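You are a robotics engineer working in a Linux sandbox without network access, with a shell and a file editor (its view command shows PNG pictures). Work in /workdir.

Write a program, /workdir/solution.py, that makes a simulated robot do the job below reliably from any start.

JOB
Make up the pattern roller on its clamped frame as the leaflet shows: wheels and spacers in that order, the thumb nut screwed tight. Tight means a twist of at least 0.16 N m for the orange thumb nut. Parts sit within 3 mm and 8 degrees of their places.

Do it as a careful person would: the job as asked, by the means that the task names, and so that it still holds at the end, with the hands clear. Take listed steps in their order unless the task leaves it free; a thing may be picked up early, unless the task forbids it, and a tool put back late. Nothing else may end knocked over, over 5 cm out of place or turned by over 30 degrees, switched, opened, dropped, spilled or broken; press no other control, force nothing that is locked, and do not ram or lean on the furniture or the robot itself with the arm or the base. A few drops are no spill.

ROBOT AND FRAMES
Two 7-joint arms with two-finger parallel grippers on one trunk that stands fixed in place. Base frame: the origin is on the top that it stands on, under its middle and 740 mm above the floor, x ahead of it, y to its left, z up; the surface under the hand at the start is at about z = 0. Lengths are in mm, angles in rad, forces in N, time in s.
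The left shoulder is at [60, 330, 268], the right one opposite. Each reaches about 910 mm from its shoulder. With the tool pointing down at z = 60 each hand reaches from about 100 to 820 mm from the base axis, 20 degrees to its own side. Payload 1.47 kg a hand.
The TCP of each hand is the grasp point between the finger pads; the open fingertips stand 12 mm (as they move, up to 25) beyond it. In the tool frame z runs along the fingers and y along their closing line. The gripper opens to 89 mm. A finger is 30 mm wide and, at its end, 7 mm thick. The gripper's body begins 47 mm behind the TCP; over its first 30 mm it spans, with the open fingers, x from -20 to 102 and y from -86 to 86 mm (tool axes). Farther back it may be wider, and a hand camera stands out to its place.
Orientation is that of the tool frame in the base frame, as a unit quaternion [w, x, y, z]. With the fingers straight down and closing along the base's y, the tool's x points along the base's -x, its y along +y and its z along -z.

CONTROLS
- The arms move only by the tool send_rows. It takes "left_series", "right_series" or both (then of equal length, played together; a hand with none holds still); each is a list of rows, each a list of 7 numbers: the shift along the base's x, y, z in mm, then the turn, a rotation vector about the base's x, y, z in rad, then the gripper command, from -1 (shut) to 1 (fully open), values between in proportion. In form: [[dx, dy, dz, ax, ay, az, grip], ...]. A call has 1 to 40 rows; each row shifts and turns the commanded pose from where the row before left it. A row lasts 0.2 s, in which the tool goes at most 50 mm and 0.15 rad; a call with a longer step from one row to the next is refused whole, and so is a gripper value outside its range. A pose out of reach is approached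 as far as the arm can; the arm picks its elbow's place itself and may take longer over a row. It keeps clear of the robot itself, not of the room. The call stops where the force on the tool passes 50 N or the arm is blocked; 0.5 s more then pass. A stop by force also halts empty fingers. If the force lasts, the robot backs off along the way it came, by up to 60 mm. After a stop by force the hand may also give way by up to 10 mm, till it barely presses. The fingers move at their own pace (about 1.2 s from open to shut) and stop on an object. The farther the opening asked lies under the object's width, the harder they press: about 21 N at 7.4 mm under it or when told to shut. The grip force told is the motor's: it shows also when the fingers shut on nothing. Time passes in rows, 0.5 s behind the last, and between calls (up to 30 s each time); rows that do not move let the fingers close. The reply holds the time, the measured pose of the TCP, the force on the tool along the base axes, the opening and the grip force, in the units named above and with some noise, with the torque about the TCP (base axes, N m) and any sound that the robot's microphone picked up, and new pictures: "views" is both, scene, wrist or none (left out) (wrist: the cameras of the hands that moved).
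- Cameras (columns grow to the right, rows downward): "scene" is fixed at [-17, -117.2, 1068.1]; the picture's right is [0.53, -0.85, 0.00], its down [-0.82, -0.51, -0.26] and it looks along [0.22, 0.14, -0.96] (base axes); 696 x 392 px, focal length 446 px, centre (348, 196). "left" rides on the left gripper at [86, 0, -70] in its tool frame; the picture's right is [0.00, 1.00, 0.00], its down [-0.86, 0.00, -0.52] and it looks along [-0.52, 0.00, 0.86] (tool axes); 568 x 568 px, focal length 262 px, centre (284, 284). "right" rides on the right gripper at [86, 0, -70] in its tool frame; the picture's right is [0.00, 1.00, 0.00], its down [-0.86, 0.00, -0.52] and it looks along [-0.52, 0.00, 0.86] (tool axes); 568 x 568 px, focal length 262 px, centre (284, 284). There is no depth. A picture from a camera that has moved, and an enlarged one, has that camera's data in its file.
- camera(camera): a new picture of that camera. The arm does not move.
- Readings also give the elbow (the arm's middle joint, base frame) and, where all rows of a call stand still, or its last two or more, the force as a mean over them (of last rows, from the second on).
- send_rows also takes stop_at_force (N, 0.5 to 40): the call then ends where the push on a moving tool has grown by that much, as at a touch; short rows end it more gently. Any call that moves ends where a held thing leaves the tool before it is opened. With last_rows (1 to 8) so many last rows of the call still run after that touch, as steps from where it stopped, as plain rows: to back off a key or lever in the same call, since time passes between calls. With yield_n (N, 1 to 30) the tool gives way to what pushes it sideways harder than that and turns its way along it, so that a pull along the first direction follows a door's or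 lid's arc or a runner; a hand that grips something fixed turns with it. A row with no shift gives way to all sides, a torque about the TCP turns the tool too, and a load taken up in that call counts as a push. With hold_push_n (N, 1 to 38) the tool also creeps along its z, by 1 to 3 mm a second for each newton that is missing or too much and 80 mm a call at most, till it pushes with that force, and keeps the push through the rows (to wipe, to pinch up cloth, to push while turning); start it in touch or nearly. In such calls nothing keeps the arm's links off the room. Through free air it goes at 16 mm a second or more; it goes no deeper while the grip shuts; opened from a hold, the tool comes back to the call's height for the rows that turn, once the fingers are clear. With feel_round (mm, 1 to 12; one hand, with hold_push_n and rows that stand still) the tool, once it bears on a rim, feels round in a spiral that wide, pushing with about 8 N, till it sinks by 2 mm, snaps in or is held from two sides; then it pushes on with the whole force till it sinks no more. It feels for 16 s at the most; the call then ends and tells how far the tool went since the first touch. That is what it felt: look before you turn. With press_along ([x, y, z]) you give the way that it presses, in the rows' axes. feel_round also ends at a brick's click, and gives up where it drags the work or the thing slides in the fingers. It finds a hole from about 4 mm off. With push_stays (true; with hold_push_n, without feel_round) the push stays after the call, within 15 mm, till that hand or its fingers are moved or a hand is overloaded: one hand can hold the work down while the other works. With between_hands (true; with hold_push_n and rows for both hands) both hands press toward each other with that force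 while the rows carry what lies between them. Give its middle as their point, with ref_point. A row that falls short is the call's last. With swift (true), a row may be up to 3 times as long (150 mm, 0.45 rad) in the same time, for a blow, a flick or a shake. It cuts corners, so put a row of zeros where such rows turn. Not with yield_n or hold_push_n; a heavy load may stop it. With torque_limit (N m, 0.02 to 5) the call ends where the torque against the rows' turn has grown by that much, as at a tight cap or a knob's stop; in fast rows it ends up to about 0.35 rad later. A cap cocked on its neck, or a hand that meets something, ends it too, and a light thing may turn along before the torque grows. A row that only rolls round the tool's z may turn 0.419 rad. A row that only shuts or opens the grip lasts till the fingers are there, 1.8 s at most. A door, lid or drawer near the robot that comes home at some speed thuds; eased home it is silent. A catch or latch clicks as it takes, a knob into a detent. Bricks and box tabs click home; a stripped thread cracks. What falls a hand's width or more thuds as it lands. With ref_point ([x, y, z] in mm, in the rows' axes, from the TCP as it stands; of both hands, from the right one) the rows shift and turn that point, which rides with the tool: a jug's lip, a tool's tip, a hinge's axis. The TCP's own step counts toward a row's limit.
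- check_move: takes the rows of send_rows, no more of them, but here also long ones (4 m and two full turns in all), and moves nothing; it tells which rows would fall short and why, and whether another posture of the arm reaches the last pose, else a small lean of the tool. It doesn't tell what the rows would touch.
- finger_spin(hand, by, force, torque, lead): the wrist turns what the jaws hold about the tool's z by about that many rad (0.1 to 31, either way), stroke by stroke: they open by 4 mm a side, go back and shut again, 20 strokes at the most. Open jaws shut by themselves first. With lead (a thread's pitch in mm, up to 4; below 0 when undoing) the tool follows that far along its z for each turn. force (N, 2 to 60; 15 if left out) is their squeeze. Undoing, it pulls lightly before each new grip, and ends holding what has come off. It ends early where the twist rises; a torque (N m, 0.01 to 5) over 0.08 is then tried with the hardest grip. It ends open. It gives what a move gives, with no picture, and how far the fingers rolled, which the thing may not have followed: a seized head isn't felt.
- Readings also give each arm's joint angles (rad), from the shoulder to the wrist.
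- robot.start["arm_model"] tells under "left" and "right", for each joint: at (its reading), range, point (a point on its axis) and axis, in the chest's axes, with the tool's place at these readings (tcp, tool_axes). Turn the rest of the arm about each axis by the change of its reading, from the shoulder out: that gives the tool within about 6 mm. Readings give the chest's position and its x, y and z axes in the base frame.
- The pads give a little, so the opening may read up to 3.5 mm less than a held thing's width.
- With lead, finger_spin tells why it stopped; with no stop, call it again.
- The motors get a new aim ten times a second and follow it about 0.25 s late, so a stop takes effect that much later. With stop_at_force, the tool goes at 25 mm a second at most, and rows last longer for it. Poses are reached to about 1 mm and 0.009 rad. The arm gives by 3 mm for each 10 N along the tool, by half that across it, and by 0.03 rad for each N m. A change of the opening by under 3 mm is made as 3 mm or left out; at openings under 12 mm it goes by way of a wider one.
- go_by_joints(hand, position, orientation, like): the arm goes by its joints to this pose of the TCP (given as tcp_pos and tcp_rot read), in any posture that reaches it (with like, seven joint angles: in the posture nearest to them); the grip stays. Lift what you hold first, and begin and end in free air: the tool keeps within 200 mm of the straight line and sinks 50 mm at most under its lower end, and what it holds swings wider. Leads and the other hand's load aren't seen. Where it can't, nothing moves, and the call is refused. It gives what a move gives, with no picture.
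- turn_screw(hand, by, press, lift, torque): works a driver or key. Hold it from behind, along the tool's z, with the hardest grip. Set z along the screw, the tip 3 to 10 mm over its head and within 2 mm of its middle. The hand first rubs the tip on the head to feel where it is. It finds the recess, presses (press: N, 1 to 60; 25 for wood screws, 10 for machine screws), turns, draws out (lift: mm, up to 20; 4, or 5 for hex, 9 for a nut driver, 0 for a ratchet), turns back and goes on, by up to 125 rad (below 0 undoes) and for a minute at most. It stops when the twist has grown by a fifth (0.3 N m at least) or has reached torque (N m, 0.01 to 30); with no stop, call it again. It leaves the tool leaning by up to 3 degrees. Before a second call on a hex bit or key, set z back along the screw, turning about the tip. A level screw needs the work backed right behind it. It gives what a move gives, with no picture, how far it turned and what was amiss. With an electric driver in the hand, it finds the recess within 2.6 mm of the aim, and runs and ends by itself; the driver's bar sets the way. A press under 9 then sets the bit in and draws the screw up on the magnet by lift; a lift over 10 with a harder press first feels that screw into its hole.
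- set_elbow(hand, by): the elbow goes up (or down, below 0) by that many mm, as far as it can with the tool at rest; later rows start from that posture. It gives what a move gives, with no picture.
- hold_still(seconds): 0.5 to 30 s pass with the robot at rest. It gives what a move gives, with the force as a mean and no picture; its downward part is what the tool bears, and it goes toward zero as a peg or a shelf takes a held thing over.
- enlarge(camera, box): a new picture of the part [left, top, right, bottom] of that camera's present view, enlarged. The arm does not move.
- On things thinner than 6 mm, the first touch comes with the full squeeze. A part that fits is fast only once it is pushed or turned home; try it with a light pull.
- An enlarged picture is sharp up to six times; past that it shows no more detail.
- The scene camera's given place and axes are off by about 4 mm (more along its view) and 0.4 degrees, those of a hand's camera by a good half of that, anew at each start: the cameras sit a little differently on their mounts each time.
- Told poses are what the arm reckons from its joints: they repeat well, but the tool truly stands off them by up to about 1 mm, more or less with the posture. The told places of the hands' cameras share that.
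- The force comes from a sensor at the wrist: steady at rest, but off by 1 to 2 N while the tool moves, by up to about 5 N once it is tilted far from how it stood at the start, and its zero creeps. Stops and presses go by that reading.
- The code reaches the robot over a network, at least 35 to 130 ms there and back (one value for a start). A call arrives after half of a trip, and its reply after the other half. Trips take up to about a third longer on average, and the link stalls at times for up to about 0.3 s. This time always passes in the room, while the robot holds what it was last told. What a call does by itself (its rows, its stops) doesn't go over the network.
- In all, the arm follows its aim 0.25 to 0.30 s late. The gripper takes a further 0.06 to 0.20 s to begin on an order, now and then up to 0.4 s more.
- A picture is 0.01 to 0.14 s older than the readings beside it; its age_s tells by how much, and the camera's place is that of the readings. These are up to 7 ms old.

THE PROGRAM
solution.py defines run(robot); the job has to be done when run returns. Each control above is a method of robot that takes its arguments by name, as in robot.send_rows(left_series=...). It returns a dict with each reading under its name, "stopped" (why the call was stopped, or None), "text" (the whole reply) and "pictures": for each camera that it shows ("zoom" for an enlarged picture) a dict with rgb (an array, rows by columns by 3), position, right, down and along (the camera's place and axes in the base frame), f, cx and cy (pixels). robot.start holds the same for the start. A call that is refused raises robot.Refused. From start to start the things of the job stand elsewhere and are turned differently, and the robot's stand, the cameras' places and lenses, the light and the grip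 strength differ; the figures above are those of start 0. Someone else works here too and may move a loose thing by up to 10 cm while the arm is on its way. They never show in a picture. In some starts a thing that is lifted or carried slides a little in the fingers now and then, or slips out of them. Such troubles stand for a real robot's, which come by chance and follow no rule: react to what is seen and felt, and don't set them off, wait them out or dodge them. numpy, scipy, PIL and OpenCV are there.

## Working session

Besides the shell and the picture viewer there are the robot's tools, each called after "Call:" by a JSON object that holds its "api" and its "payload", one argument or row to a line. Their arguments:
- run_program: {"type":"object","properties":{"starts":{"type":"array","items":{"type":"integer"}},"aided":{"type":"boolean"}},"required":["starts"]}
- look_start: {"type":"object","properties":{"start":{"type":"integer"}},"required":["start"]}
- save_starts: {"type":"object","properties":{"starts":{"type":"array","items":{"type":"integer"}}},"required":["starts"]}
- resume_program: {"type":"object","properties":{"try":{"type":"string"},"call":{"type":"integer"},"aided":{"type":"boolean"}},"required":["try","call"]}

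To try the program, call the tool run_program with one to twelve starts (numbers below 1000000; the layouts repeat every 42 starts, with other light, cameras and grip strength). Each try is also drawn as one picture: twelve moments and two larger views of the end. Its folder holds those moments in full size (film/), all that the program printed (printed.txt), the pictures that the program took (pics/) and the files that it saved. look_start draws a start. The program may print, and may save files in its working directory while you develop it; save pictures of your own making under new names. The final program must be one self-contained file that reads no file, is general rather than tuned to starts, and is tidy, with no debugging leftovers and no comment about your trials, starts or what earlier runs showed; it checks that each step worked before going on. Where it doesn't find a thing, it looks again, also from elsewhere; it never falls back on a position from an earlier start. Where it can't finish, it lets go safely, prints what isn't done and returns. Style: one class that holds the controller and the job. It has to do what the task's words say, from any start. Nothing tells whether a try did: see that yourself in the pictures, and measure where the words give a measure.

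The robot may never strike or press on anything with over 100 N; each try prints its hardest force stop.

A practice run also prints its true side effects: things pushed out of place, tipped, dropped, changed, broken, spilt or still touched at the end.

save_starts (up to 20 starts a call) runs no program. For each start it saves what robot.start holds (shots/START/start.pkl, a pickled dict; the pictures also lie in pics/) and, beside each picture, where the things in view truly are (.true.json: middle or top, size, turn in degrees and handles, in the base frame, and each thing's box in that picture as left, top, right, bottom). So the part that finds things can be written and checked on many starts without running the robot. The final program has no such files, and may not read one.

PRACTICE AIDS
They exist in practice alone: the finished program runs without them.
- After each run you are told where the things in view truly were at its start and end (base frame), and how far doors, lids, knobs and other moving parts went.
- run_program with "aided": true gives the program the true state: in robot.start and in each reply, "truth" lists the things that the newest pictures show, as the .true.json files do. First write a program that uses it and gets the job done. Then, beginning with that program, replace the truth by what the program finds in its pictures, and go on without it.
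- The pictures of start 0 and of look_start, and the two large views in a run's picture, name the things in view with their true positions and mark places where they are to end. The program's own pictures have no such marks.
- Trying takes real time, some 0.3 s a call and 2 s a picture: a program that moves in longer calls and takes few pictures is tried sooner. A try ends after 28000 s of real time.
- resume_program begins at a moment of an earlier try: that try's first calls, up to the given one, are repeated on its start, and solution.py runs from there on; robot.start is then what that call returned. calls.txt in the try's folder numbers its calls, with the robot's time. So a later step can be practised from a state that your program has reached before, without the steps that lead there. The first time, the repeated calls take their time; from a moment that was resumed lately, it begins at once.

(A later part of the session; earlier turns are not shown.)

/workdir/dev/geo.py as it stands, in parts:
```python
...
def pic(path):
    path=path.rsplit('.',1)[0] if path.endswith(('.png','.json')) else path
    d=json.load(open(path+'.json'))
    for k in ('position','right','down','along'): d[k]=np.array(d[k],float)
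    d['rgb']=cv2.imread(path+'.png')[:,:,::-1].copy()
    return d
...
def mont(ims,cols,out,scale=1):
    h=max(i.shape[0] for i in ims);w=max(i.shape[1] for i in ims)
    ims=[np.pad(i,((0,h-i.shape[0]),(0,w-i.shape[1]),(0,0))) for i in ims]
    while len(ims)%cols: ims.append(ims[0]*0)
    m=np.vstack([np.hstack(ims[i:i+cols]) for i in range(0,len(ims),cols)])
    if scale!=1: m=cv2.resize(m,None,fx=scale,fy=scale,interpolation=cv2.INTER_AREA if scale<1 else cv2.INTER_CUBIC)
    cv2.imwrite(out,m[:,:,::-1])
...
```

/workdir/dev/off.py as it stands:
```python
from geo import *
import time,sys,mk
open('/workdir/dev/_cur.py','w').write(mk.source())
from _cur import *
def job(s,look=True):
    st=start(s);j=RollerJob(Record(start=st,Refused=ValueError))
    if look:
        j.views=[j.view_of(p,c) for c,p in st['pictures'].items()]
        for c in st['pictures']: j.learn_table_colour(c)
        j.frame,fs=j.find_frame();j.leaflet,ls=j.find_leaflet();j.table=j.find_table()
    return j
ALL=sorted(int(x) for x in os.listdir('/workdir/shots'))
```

View /workdir/start0/pics/000_scene.png

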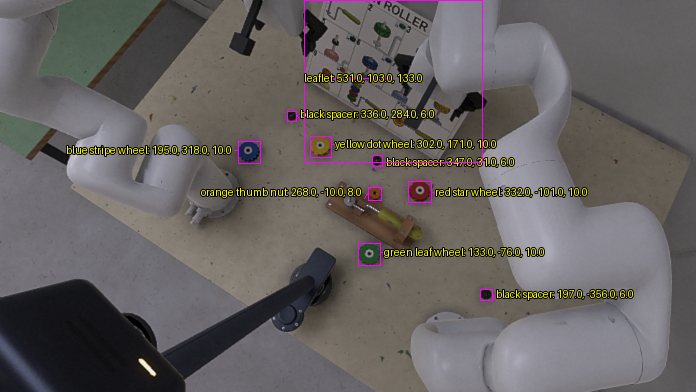

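```bash
cd /workdir; cat solution.py; cat dev/t1.py dev/t_wide.py; ls runs/006_start1 runs/006_start1/pics runs/008_start37/pics view; cat shots/0/pics/000_scene.true.json | head -c 1500
```

```text
import numpy as np, pickle, time, json
from scipy.spatial.transform import Rotation as Rot
np.set_printoptions(precision=2,suppress=True,linewidth=160)
DOWN=np.diag([-1.,1,-1])
def rz(a): return Rot.from_rotvec([0,0,a]).as_matrix()
def ry(a): return Rot.from_rotvec([0,a,0]).as_matrix()
def ori(yaw,tilt=0): return rz(yaw)@DOWN@ry(tilt)
class B:
    def __init__(s,robot):
        s.r=robot; s.last=robot.start; s.grip={'left':1,'right':1}
    def call(s,name,**k):
        r=getattr(s.r,name)(**k)
        if 'left_tcp_pos' in r: s.last=r
        return r
    def pos(s,h): return np.array(s.last[h+'_tcp_pos'])
    def rot(s,h):
        q=s.last[h+'_tcp_rot']; return Rot.from_quat([q[1],q[2],q[3],q[0]]).as_matrix()
    def extra(s,r):
        return {k:v for k,v in r.items() if k not in('text','pictures','truth','chest position','chest axes') and not k.startswith(('left_','right_')) and v is not None}
    def show(s,h,tag='',r=None):
        r=r or s.last
        print(tag,np.array(r[h+'_tcp_pos']),'F',r[h+'_force'],'T',r[h+'_ft_torque'],'w',r[h+'_gripper_width'],'gf',r[h+'_grip_force'],s.extra(r))
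    def rows(s,h,rows,tag='',**k):
        r=s.call('send_rows',**{h+'_series':[[float(x) for x in w] for w in rows]},**k); s.show(h,tag); return r
    def go(s,h,p,R=None,grip=None,step=45,tag='',**k):
        if grip is not None: s.grip[h]=grip
        d=np.array(p,float)-s.pos(h)
        w=np.zeros(3) if R is None else Rot.from_matrix(R@s.rot(h).T).as_rotvec()
        n=int(max(1,np.ceil(np.linalg.norm(d)/step),np.ceil(np.linalg.norm(w)/0.14)))
        return s.rows(h,[[*(d/n),*(w/n),s.grip[h]]]*n,tag,**k)
    def setgrip(s,h,g,tag='grip'):
        s.grip[h]=g; return s.rows(h,[[0,0,0,0,0,0,g]],tag)
    def zoom(s,h,X,half):
        p=s.call('camera',camera=h)['pictures'][h]
        d=np.array(X)-p['position'];z=d@p['along']
        u=p['cx']+p['f']*(d@p['right'])/z;v=p['cy']+p['f']*(d@p['down'])/z
        u=min(max(u,half),568-half);v=min(max(v,half),568-half)
        return s.call('enlarge',camera=h,box=[int(u-half),int(v-half),int(u+half),int(v+half)])['pictures']['zoom']
def run(robot):
    b=B(robot); log=[]
    def snap(cams):
        for c in cams:
            r=b.call('camera',camera=c); p=r['pictures'][c]
            log.append((p,{k:v for k,v in b.last.items() if k.startswith(('left_','right_'))}))
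    def quat(R):
        q=Rot.from_matrix(R).as_quat(); return [q[3],q[0],q[1],q[2]]
    def look(pos,target,up=(0,0,-1)):
        a=np.array(target,float)-pos; a/=np.linalg.norm(a)
        r=np.cross(a,up); r/=np.linalg.norm(r); d=np.cross(a,r)
        C=np.array([r,d,a]).T; T=np.array([[0,1,0],[-.857,0,-.516],[-.516,0,.857]]).T
        R=Rot.from_matrix(C@T.T).as_matrix()
        return np.array(pos)-R@np.array([86,0,-70]),R
    def gj(h,p,R,like=None):
        t=b.last['t']
        try:
            k={} if like is None else {'like':like}
            r=b.call('go_by_joints',hand=h,position=[float(x) for x in p],orientation=[float(x) for x in quat(R)],**k)
            print('gj',h,np.array(p),'->',b.pos(h),b.last[h+'_joint angles'],round(r['t']-t,1),b.extra(r))
        except robot.Refused as e: print('refused',h,p,e)
    gj('right',[380,-330,400],ori(np.pi),[0,0,0,1.6,0,1.5,0])
    p,R=look(np.array([380,-20,480.]),[380,-330,520]); gj('left',p,R)
    snap(['scene','left'])
    gj('right',[380,-330,400],ori(np.pi/2),[0,0,0,1.6,0,1.5,1.57])
    snap(['left'])
    b.setgrip('right',0);snap(['left'])
    b.setgrip('right',-1);snap(['left'])
    b.setgrip('right',1)
    gj('right',[380,-330,400],ori(-np.pi/2),[0,0,0,1.6,0,1.5,-1.57])
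    snap(['left'])
    p,R=look(np.array([330,180,460.]),[160,-330,520]); gj('left',p,R)
    snap(['scene','left'])
    p,R=look(np.array([500,20,560.]),[160,-330,550]); gj('left',p,R)
    snap(['left'])
    p,R=look(np.array([260,40,300.]),[0,0,140]); gj('left',p,R)
    snap(['left'])
    p,R=look(np.array([330,40,480.]),[0,0,540]); gj('left',p,R)
    snap(['left'])
    gj('left',[330,330,400],ori(np.pi),[0,0,0,1.6,0,1.5,0])
    p,R=look(np.array([150,-170,300.]),[0,0,150]); gj('right',p,R)
    snap(['scene','right'])
    p,R=look(np.array([330,-200,430.]),[50,330,450]); gj('right',p,R)
    snap(['scene','right'])
    pickle.dump(log,open('snaps.pkl','wb'))
    print('done')
from off import *
out=[]
for s in ALL:
    j=job(s);T=j.table
    fl=j.placed((0,0,-T.yaw),[*j.frame[:2],0])
    c=[j.clearance(h,j.posture(h),89,j.fixtures())[0] for h in HANDS]
    P=[j.clearance(h,PARKED,89,j.fixtures(),other=PARKED)[0] for h in HANDS]
    out.append(f"{s}: {np.degrees(j.wrapped(T.yaw*8)/8):.0f} {T.high[1]-fl[1]:.0f} c{c[0]:.0f},{c[1]:.0f} p{P[0]:.0f},{P[1]:.0f}")
print(' | '.join(out))
h='left';print(j.links(h,j.posture(h))[0][0,7],j.position(h));print(j.links(h,j.posture(h))[1][0,7]-j.axes(h))
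for sw in (0,0.3,-0.3,1,3):
  for br in (1,-1):
    q=j.solve(h,np.array([400,200,100.]),j.pointing(0.5,0.2),sw,br);o,a=j.links(h,np.nan_to_num(q));print(sw,br,q,o[0,7],np.abs(a[0,7]-j.pointing(.5,.2)).max().round(4))
t=time.time();j.clearance(h,np.zeros((1000,7)),50,j.fixtures());print(time.time()-t)
from geo import *
import time,sys
src=open('../src/00_head.py').read()+'\nclass J:\n'+open('../src/30_wide.py').read()
exec(src)
J.robot_spheres=lambda s,c:None
ims=[]
for s in [int(a) for a in sys.argv[1:]] or sorted(int(x) for x in os.listdir('../shots')):
    st=start(s);j=J();j.mount={c:np.zeros(6) for c in st['pictures']};j.table_colour={}
    j.arm={'left':Record(shoulder=np.array([60,330,268.])),'right':Record(shoulder=np.array([60,-330,268.]))}
    t0=time.time()
    j.views=[j.view_of(p,c) for c,p in st['pictures'].items()]
    for c in st['pictures']: j.learn_table_colour(c)
    j.frame,fs=j.find_frame();j.leaflet,ls=j.find_leaflet();T=j.find_table()
    t=[t for t in truth(s) if t['name']=='leaflet'][0];y=np.radians(t['yaw'])
    o=np.array(t['centre'][:2])-96.5*np.array([-np.sin(y),np.cos(y)])
    e=j.placed((0,0,-y),[*(j.leaflet[:2]-o),0])[:2]
    fl=j.placed((0,0,-T.yaw),[*j.frame[:2],0])
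    print(s,'F',j.frame[:2].round(),round(np.degrees(j.frame[2])),round(fs,2),'L',e.round(),round((np.degrees(j.leaflet[2]-y)+180)%360-180,1),round(ls,2),j.read_order()==list(WHEELS) or j.read_order(),'T',round(np.degrees((T.yaw-j.frame[2]+1)%np.pi-1)),(T.high-T.low).round(),round(T.high[1]-fl[1]),np.array(list(j.table_colour.values())).ravel(),round(time.time()-t0,1))
runs/006_start1:
calls.txt
film
film.png
pics
printed.txt
solution.py

runs/006_start1/pics:
000_left.json
000_left.png
000_right.json
000_right.png
000_scene.json
000_scene.png
003_left.json
003_left.png
004_zoom.json
004_zoom.png
007_left.json
007_left.png
008_zoom.json
008_zoom.png
010_left.json
010_left.png
011_zoom.json
011_zoom.png
049_left.json
049_left.png
050_zoom.json
050_zoom.png
052_left.json
052_left.png
053_zoom.json
053_zoom.png
056_left.json
056_left.png
057_zoom.json
057_zoom.png
060_left.json
060_left.png
061_zoom.json
061_zoom.png
063_scene.json
063_scene.png
064_zoom.json
064_zoom.png
066_zoom.json
066_zoom.png
069_zoom.json
069_zoom.png
071_zoom.json
071_zoom.png
072_left.json
072_left.png
075_zoom.json
075_zoom.png
076_left.json
076_left.png

runs/008_start37/pics:
000_left.json
000_left.png
000_right.json
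000_right.png
000_scene.json
000_scene.png
004_scene.json
004_scene.png
005_left.json
005_left.png
007_left.json
007_left.png
009_left.json
009_left.png
012_left.json
012_left.png
016_left.json
016_left.png
018_scene.json
018_scene.png
019_left.json
019_left.png
021_left.json
021_left.png
023_left.json
023_left.png
025_left.json
025_left.png
029_scene.json
029_scene.png
030_right.json
030_right.png
032_scene.json
032_scene.png
033_right.json
033_right.png

view:
a.png
b.png
m1.png
m2.png
{"time_s": 0.0, "things": [{"name": "green leaf wheel", "centre": [133.0, -76.0, 10.0], "size": [52.0, 52.0, 20.0], "yaw": -128.0, "tilt": 0, "foot_top_z": [0.0, 20.0], "box": [358, 243, 380, 265]}, {"name": "black spacer", "centre": [336.0, 284.0, 6.0], "size": [24.0, 24.0, 12.0], "yaw": 149.0, "tilt": 0, "foot_top_z": [0.0, 12.0], "box": [287, 111, 296, 121]}, {"name": "red star wheel", "centre": [332.0, -101.0, 10.0], "size": [52.0, 52.0, 20.0], "yaw": -168.0, "tilt": 0, "foot_top_z": [0.0, 20.0], "box": [408, 181, 431, 202]}, {"name": "black spacer", "centre": [347.0, 31.0, 6.0], "size": [24.0, 24.0, 12.0], "yaw": 140.0, "tilt": 0, "foot_top_z": [0.0, 12.0], "box": [372, 155, 382, 166]}, {"name": "blue stripe wheel", "centre": [195.0, 318.0, 10.0], "size": [52.0, 52.0, 20.0], "yaw": -33.0, "tilt": 0, "foot_top_z": [0.0, 20.0], "box": [238, 141, 260, 163]}, {"name": "black spacer", "centre": [197.0, -356.0, 6.0], "size": [24.0, 24.0, 12.0], "yaw": 20.0, "tilt": 0, "foot_top_z": [0.0, 12.0], "box": [480, 289, 492, 300]}, {"name": "yellow dot wheel", "centre": [302.0, 171.0, 10.0], "size": [52.0, 52.0, 20.0], "yaw": 24.0, "tilt": 0, "foot_top_z": [0.0, 20.0], "box": [310, 136, 331, 157]}, {"name": "orange thumb nut", "centre": [268.0, -10.0, 8.0], "size": [31.0, 31.0, 16.0], "yaw": 58.0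, "tilt": 0, "foot_top_z": [0.0, 16.0], "box": [368, 187, 381, 200]}, {"name": "leaflet", "centre": [531.0, 103.0, 133.0], "size": [420.0, 193.0, 265.0], "yaw": -93.0, "tilt": 0, "foot_top_z":
```

```bash
cd /workdir/dev; python3 -c "
from geo import *
P='/workdir/runs/006_start1/pics/'
ims=[pic(P+n)['rgb'] for n in ['003_left','004_zoom','007_left','008_zoom','049_left','050_zoom','052_left','053_zoom','056_left','057_zoom','060_left','061_zoom']]
mont(ims,4,'/workdir/view/a.png',0.75)
for n in ['003_left','007_left','049_left','052_left','056_left','060_left']:
    p=pic(P+n);print(n,p['position'],p['along'])
"; cat ../runs/006_start1/printed.txt | cut -c1-260 | head -70
```

```text
003_left [237.2 220.5 322.6] [ 0.52  0.   -0.86]
007_left [286.9 292.3 322.5] [ 0.19 -0.48 -0.86]
049_left [390.2 341.7 159.8] [ 0.52  0.   -0.85]
052_left [390.2 340.7  94.3] [ 0.52  0.   -0.86]
056_left [390.4 339.3  94.4] [ 0.52  0.   -0.86]
060_left [255.4 219.8 270.3] [ 0.51  0.   -0.86]
park [ 299.8 -300.   399.8] F [0.3, 0.2, 0.0] T [-0.03, 0.03, 0.0] w 88.7 gf 0.0 {'t': 2.5, "right joints allow a turn about the tool's z of": [6.283, -1.745]}
look [323.2 221.  252.6] F [0.1, 0.1, -0.2] T [-0.01, 0.01, 0.01] w 88.7 gf 0.1 {'t': 4.7, "left joints allow a turn about the tool's z of": [6.283, -0.349]}
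[-0.731, -1.059, 0.778, 2.496, 0.658, 1.553, 2.847]
look [318.1 212.6 252.2] F [-0.1, 0.2, 0.1] T [-0.04, -0.02, 0.0] w 88.7 gf 0.2 {'t': 7.2, "left joints allow a turn about the tool's z of": [6.283, -1.396]}
[-0.424, -0.881, 0.637, 2.527, 0.485, 1.407, 1.873]
look [306.6 214.4 252.6] F [0.1, 0.3, 0.2] T [-0.04, 0.0, 0.0] w 88.7 gf 0.0 {'t': 9.7, "left joints allow a turn about the tool's z of": [5.76, -2.618]}
[-0.087, -0.796, 0.405, 2.573, 0.297, 1.332, 0.873]
above spacer [476.8 441.7 150.4] F [0.1, 0.1, 0.4] T [-0.01, 0.01, 0.0] w 88.7 gf 0.1 {'t': 14.0, "left joints allow a turn about the tool's z of": [5.76, -0.175]}
small [476.3 441.4 150.3] F [0.0, 0.0, 0.2] T [0.0, -0.01, 0.0] w 88.7 gf 0.1 {'t': 14.8, "left joints allow a turn about the tool's z of": [5.76, -0.175]}
small [476.4 441.4 150.3] F [-0.1, 0.1, 0.3] T [-0.01, -0.02, 0.0] w 88.7 gf 0.1 {'t': 15.6, "left joints allow a turn about the tool's z of": [5.76, -0.175]}
small [476.4 441.4 150.3] F [0.0, 0.0, 0.3] T [0.0, 0.0, 0.0] w 88.7 gf 0.2 {'t': 16.4, "left joints allow a turn about the tool's z of": [5.76, -0.175]}
small [477.1 440.7 150.2] F [-0.1, -0.3, 0.3] T [0.04, -0.02, 0.0] w 88.7 gf 0.1 {'t': 17.1, "left joints allow a turn about the tool's z of": [5.76, -0.175]}
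zero [477.  440.8 150.2] F [-0.1, -0.2, 0.4] T [0.03, -0.01, 0.0] w 88.7 gf 0.2 {'t': 17.9, "left joints allow a turn about the tool's z of": [5.76, -0.175]}
zero [477.  440.8 150.2] F [-0.1, -0.1, 0.3] T [0.02, -0.02, -0.01] w 88.7 gf 0.1 {'t': 18.7, "left joints allow a turn about the tool's z of": [5.76, -0.175]}
zero [477.  440.8 150.2] F [-0.2, -0.1, 0.1] T [0.0, -0.03, 0.0] w 88.7 gf 0.1 {'t': 19.5, "left joints allow a turn about the tool's z of": [5.76, -0.175]}
free [419.9 480.1  49.8] F [-0.3, 0.1, 0.3] T [-0.01, -0.05, 0.01] w 88.7 gf 0.0 {'t': 20.7, "left joints allow a turn about the tool's z of": [6.283, -0.175]}
up [420.3 479.7  32.2] F [-0.2, -0.1, 0.6] T [0.01, -0.02, 0.01] w 88.7 gf 0.1 {'t': 21.5, "left joints allow a turn about the tool's z of": [6.283, -0.175]}
grip [420.2 479.7  32.4] F [0.1, 0.2, 0.4] T [-0.03, 0.01, 0.01] w 88.7 gf 0.1 {'t': 22.3, "left joints allow a turn about the tool's z of": [6.283, -0.175]}
touch 1 [420.3 480.1  12.3] F [-0.1, 0.0, 0.9] T [-0.01, -0.03, 0.0] w 88.7 gf 0.1 {'stopped': "stopped in row 15 (left hand): the force on the tool changed by as much as was asked; the commanded pose now lies on the row's line, as far along as the tool got", 
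up [419.4 480.   31.7] F [0.1, 0.2, 0.2] T [-0.02, 0.02, 0.01] w 70.9 gf 0.0 {'t': 27.2, "left joints allow a turn about the tool's z of": [6.283, -0.175]}
grip [419.4 480.   31.7] F [0.3, 0.2, 0.3] T [-0.03, 0.04, 0.0] w 70.9 gf 0.0 {'t': 28.0, "left joints allow a turn about the tool's z of": [6.283, -0.175]}
touch 0.6 [420.  480.6  18.2] F [0.0, 0.4, 0.8] T [-0.04, -0.02, 0.02] w 70.9 gf 0.1 {'stopped': "stopped in row 11 (left hand): the force on the tool changed by as much as was asked; the commanded pose now lies on the row's line, as far along as the tool got"
up [419.6 479.   31.9] F [-0.1, 0.1, 0.1] T [-0.02, -0.01, 0.0] w 52.8 gf 0.0 {'t': 32.1, "left joints allow a turn about the tool's z of": [6.283, -0.175]}
grip [419.6 479.   31.9] F [-0.1, 0.1, 0.1] T [-0.03, -0.02, 0.0] w 52.8 gf 0.0 {'t': 32.9, "left joints allow a turn about the tool's z of": [6.283, -0.175]}
touch 0.2 [420.1 479.6  22.1] F [-0.3, 0.3, 0.6] T [-0.04, -0.05, 0.01] w 52.8 gf 0.1 {'stopped': "stopped in row 8 (left hand): the force on the tool changed by as much as was asked; the commanded pose now lies on the row's line, as far along as the tool got"
up [419.5 480.2  31.9] F [0.3, 0.1, 0.2] T [-0.01, 0.04, 0.0] w 35.9 gf 0.0 {'t': 36.4, "left joints allow a turn about the tool's z of": [6.283, -0.175]}
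grip [419.5 480.2  31.8] F [0.2, 0.0, 0.3] T [0.0, 0.03, 0.0] w 35.9 gf 0.1 {'t': 37.2, "left joints allow a turn about the tool's z of": [6.283, -0.175]}
touch -0.2 [419.7 480.3  24.4] F [-0.1, 0.0, 0.4] T [0.01, -0.02, 0.01] w 35.9 gf 0.1 {'stopped': "stopped in row 8 (left hand): the force on the tool changed by as much as was asked; the commanded pose now lies on the row's line, as far along as the tool got"
up [420.  479.9  31.8] F [-0.1, 0.0, 0.1] T [0.0, -0.01, 0.0] w 22.0 gf 0.0 {'t': 40.6, "left joints allow a turn about the tool's z of": [6.283, -0.175]}
grip [420.1 479.9  31.8] F [0.0, 0.0, 0.1] T [0.0, 0.0, -0.01] w 22.0 gf 0.1 {'t': 41.4, "left joints allow a turn about the tool's z of": [6.283, -0.175]}
touch -0.5 [419.9 479.9  25.2] F [-0.3, 0.0, 0.9] T [-0.02, -0.01, 0.0] w 22.0 gf 0.0 {'stopped': "stopped in row 7 (left hand): the force on the tool changed by as much as was asked; the commanded pose now lies on the row's line, as far along as the tool got"
up [419.8 479.7  31.3] F [-0.2, -0.2, 0.0] T [0.02, -0.02, 0.0] w 0.0 gf 19.1 {'t': 44.1, "left joints allow a turn about the tool's z of": [6.283, -0.175]}
grip [420.3 479.9  31.6] F [-0.3, -0.1, 0.2] T [0.01, -0.04, 0.0] w 0.0 gf 22.6 {'t': 44.9, "left joints allow a turn about the tool's z of": [6.283, -0.175]}
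touch -1 [419.9 479.6  24.4] F [-0.2, 0.0, 0.5] T [0.0, -0.02, 0.0] w 0.0 gf 22.4 {'stopped': "stopped in row 7 (left hand): the force on the tool changed by as much as was asked; the commanded pose now lies on the row's line, as far along as the tool got", 't
free [420.4 480.1 100. ] F [0.1, -0.2, 0.5] T [0.03, 0.0, -0.01] w 0.0 gf 23.1 {'t': 47.9, "left joints allow a turn about the tool's z of": [5.76, -0.349]}
grip [420.5 480.   99.8] F [0.1, -0.1, 0.2] T [0.02, 0.01, -0.01] w 88.7 gf 0.1 {'t': 49.8, "left joints allow a turn about the tool's z of": [5.76, -0.349]}
above blue [476.2 341.7  89.9] F [0.4, -0.1, -0.2] T [0.01, 0.05, -0.01] w 88.7 gf 0.0 {'t': 53.2, "left joints allow a turn about the tool's z of": [6.109, -0.698]}
at blue [476.1 341.1  23.8] F [0.3, -0.2, 0.1] T [0.02, 0.05, 0.01] w 88.7 gf 0.1 {'t': 54.7, "left joints allow a turn about the tool's z of": [6.109, -0.698]}
grip [476.3 340.   24.4] F [-0.1, -0.3, 0.5] T [0.03, -0.01, 0.0] w 51.7 gf 27.2 {'t': 57.8, "left joints allow a turn about the tool's z of": [6.109, -0.698]}
lift [474.7 341.3 229.3] F [0.1, 0.0, 0.1] T [0.01, 0.01, 0.0] w 51.7 gf 27.4 {'t': 59.5, "left joints allow a turn about the tool's z of": [6.109, -0.698]}
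near [340.9 220.2 199.8] F [0.0, -0.1, 0.2] T [0.0, 0.0, 0.0] w 51.7 gf 27.4 {'t': 61.0, "left joints allow a turn about the tool's z of": [6.283, -0.349]}
over [313.9 221.7 192.7] F [-0.3, 0.4, -0.4] T [-0.04, -0.03, 0.0] w 51.7 gf 27.7 {'t': 62.0, "left joints allow a turn about the tool's z of": [6.283, -0.349]}
touch [314.6 221.8 184.1] F [0.2, 0.2, 0.7] T [0.01, -0.01, 0.0] w 51.7 gf 27.2 {'stopped': "stopped in row 8 (left hand): the force on the tool changed by as much as was asked; the commanded pose now lies on the row's line, as far along as the tool got", 't':
feel [314.9 222.5 115.6] F [-0.2, 0.2, 0.6] T [-0.02, -0.06, 0.01] w 51.7 gf 27.5 {'stopped': 'stopped in row 5 (left hand): it sank and bears again, or is held from two sides; the commanded pose is now the measured one', 't': 72.1, "left joints allow a turn a
t: 72.1
left_tcp_pos: [314.9, 222.5, 115.6]
left_tcp_rot: [0.004, -0.001, 1.0, -0.002]
left_force: [-0.2, 0.2, 0.6]
left_mean force: [-0.21, 0.24, 2.86]
left_ft_torque: [-0.02, -0.06, 0.01]
left_gripper_width: 51.7
left_grip_force: 27.5
left_joint angles: [-0.735, -1.124, 1.136, 2.779, 1.019, 1.292, 2.747]
left_elbow: [-97.0, 123.9, 415.0]
right_tcp_pos: [299.7, -300.0, 399.8]
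right_tcp_rot: [-0.001, 0.001, 1.0, 0.0]
right_force: [0.3, 0.4, -0.3]
right_mean force: [0.43, 0.26, -0.21]
right_ft_torque: [-0.04, 0.05, -0.01]
right_gripper_width: 88.7
right_grip_force: 0.0
right_joint angles: [0.611, -0.791, -0.257, 2.161, -0.185, 1.754, -2.747]
right_elbow: [-74.1, -440.0, 510.0]
left joints allow a turn about the tool's z of: [6.283, -0.349]
the left tool went since the first touch: [0.4, 0.7, -68.5]
chest position: [-0.1, -0.4, 268.0]
chest axes: [[1.0, 0.0, 0.0], [0.0, 1.0, 0.0], [0.0, 0.0, 1.0]]
stopped in row 5 (left hand): it sank and bears again, or is held from two sides; the commanded pose is now the measured one
slide [314.9 222.6 115.6] F [-0.1, 0.2, 0.2] T [-0.04, -0.01, 0.0] w 51.7 gf 27.6 {'stopped': "stopped in row 2 (left hand): the force on the tool changed by as much as was asked; the commanded pose now lies on the row's line, as far along as the tool got", 't
grip [315.  222.6 115.6] F [-0.2, 0.0, 0.6] T [-0.01, -0.03, 0.0] w 71.6 gf 0.1 {'t': 74.8, "left joints allow a turn about the tool's z of": [6.283, -0.349]}
```

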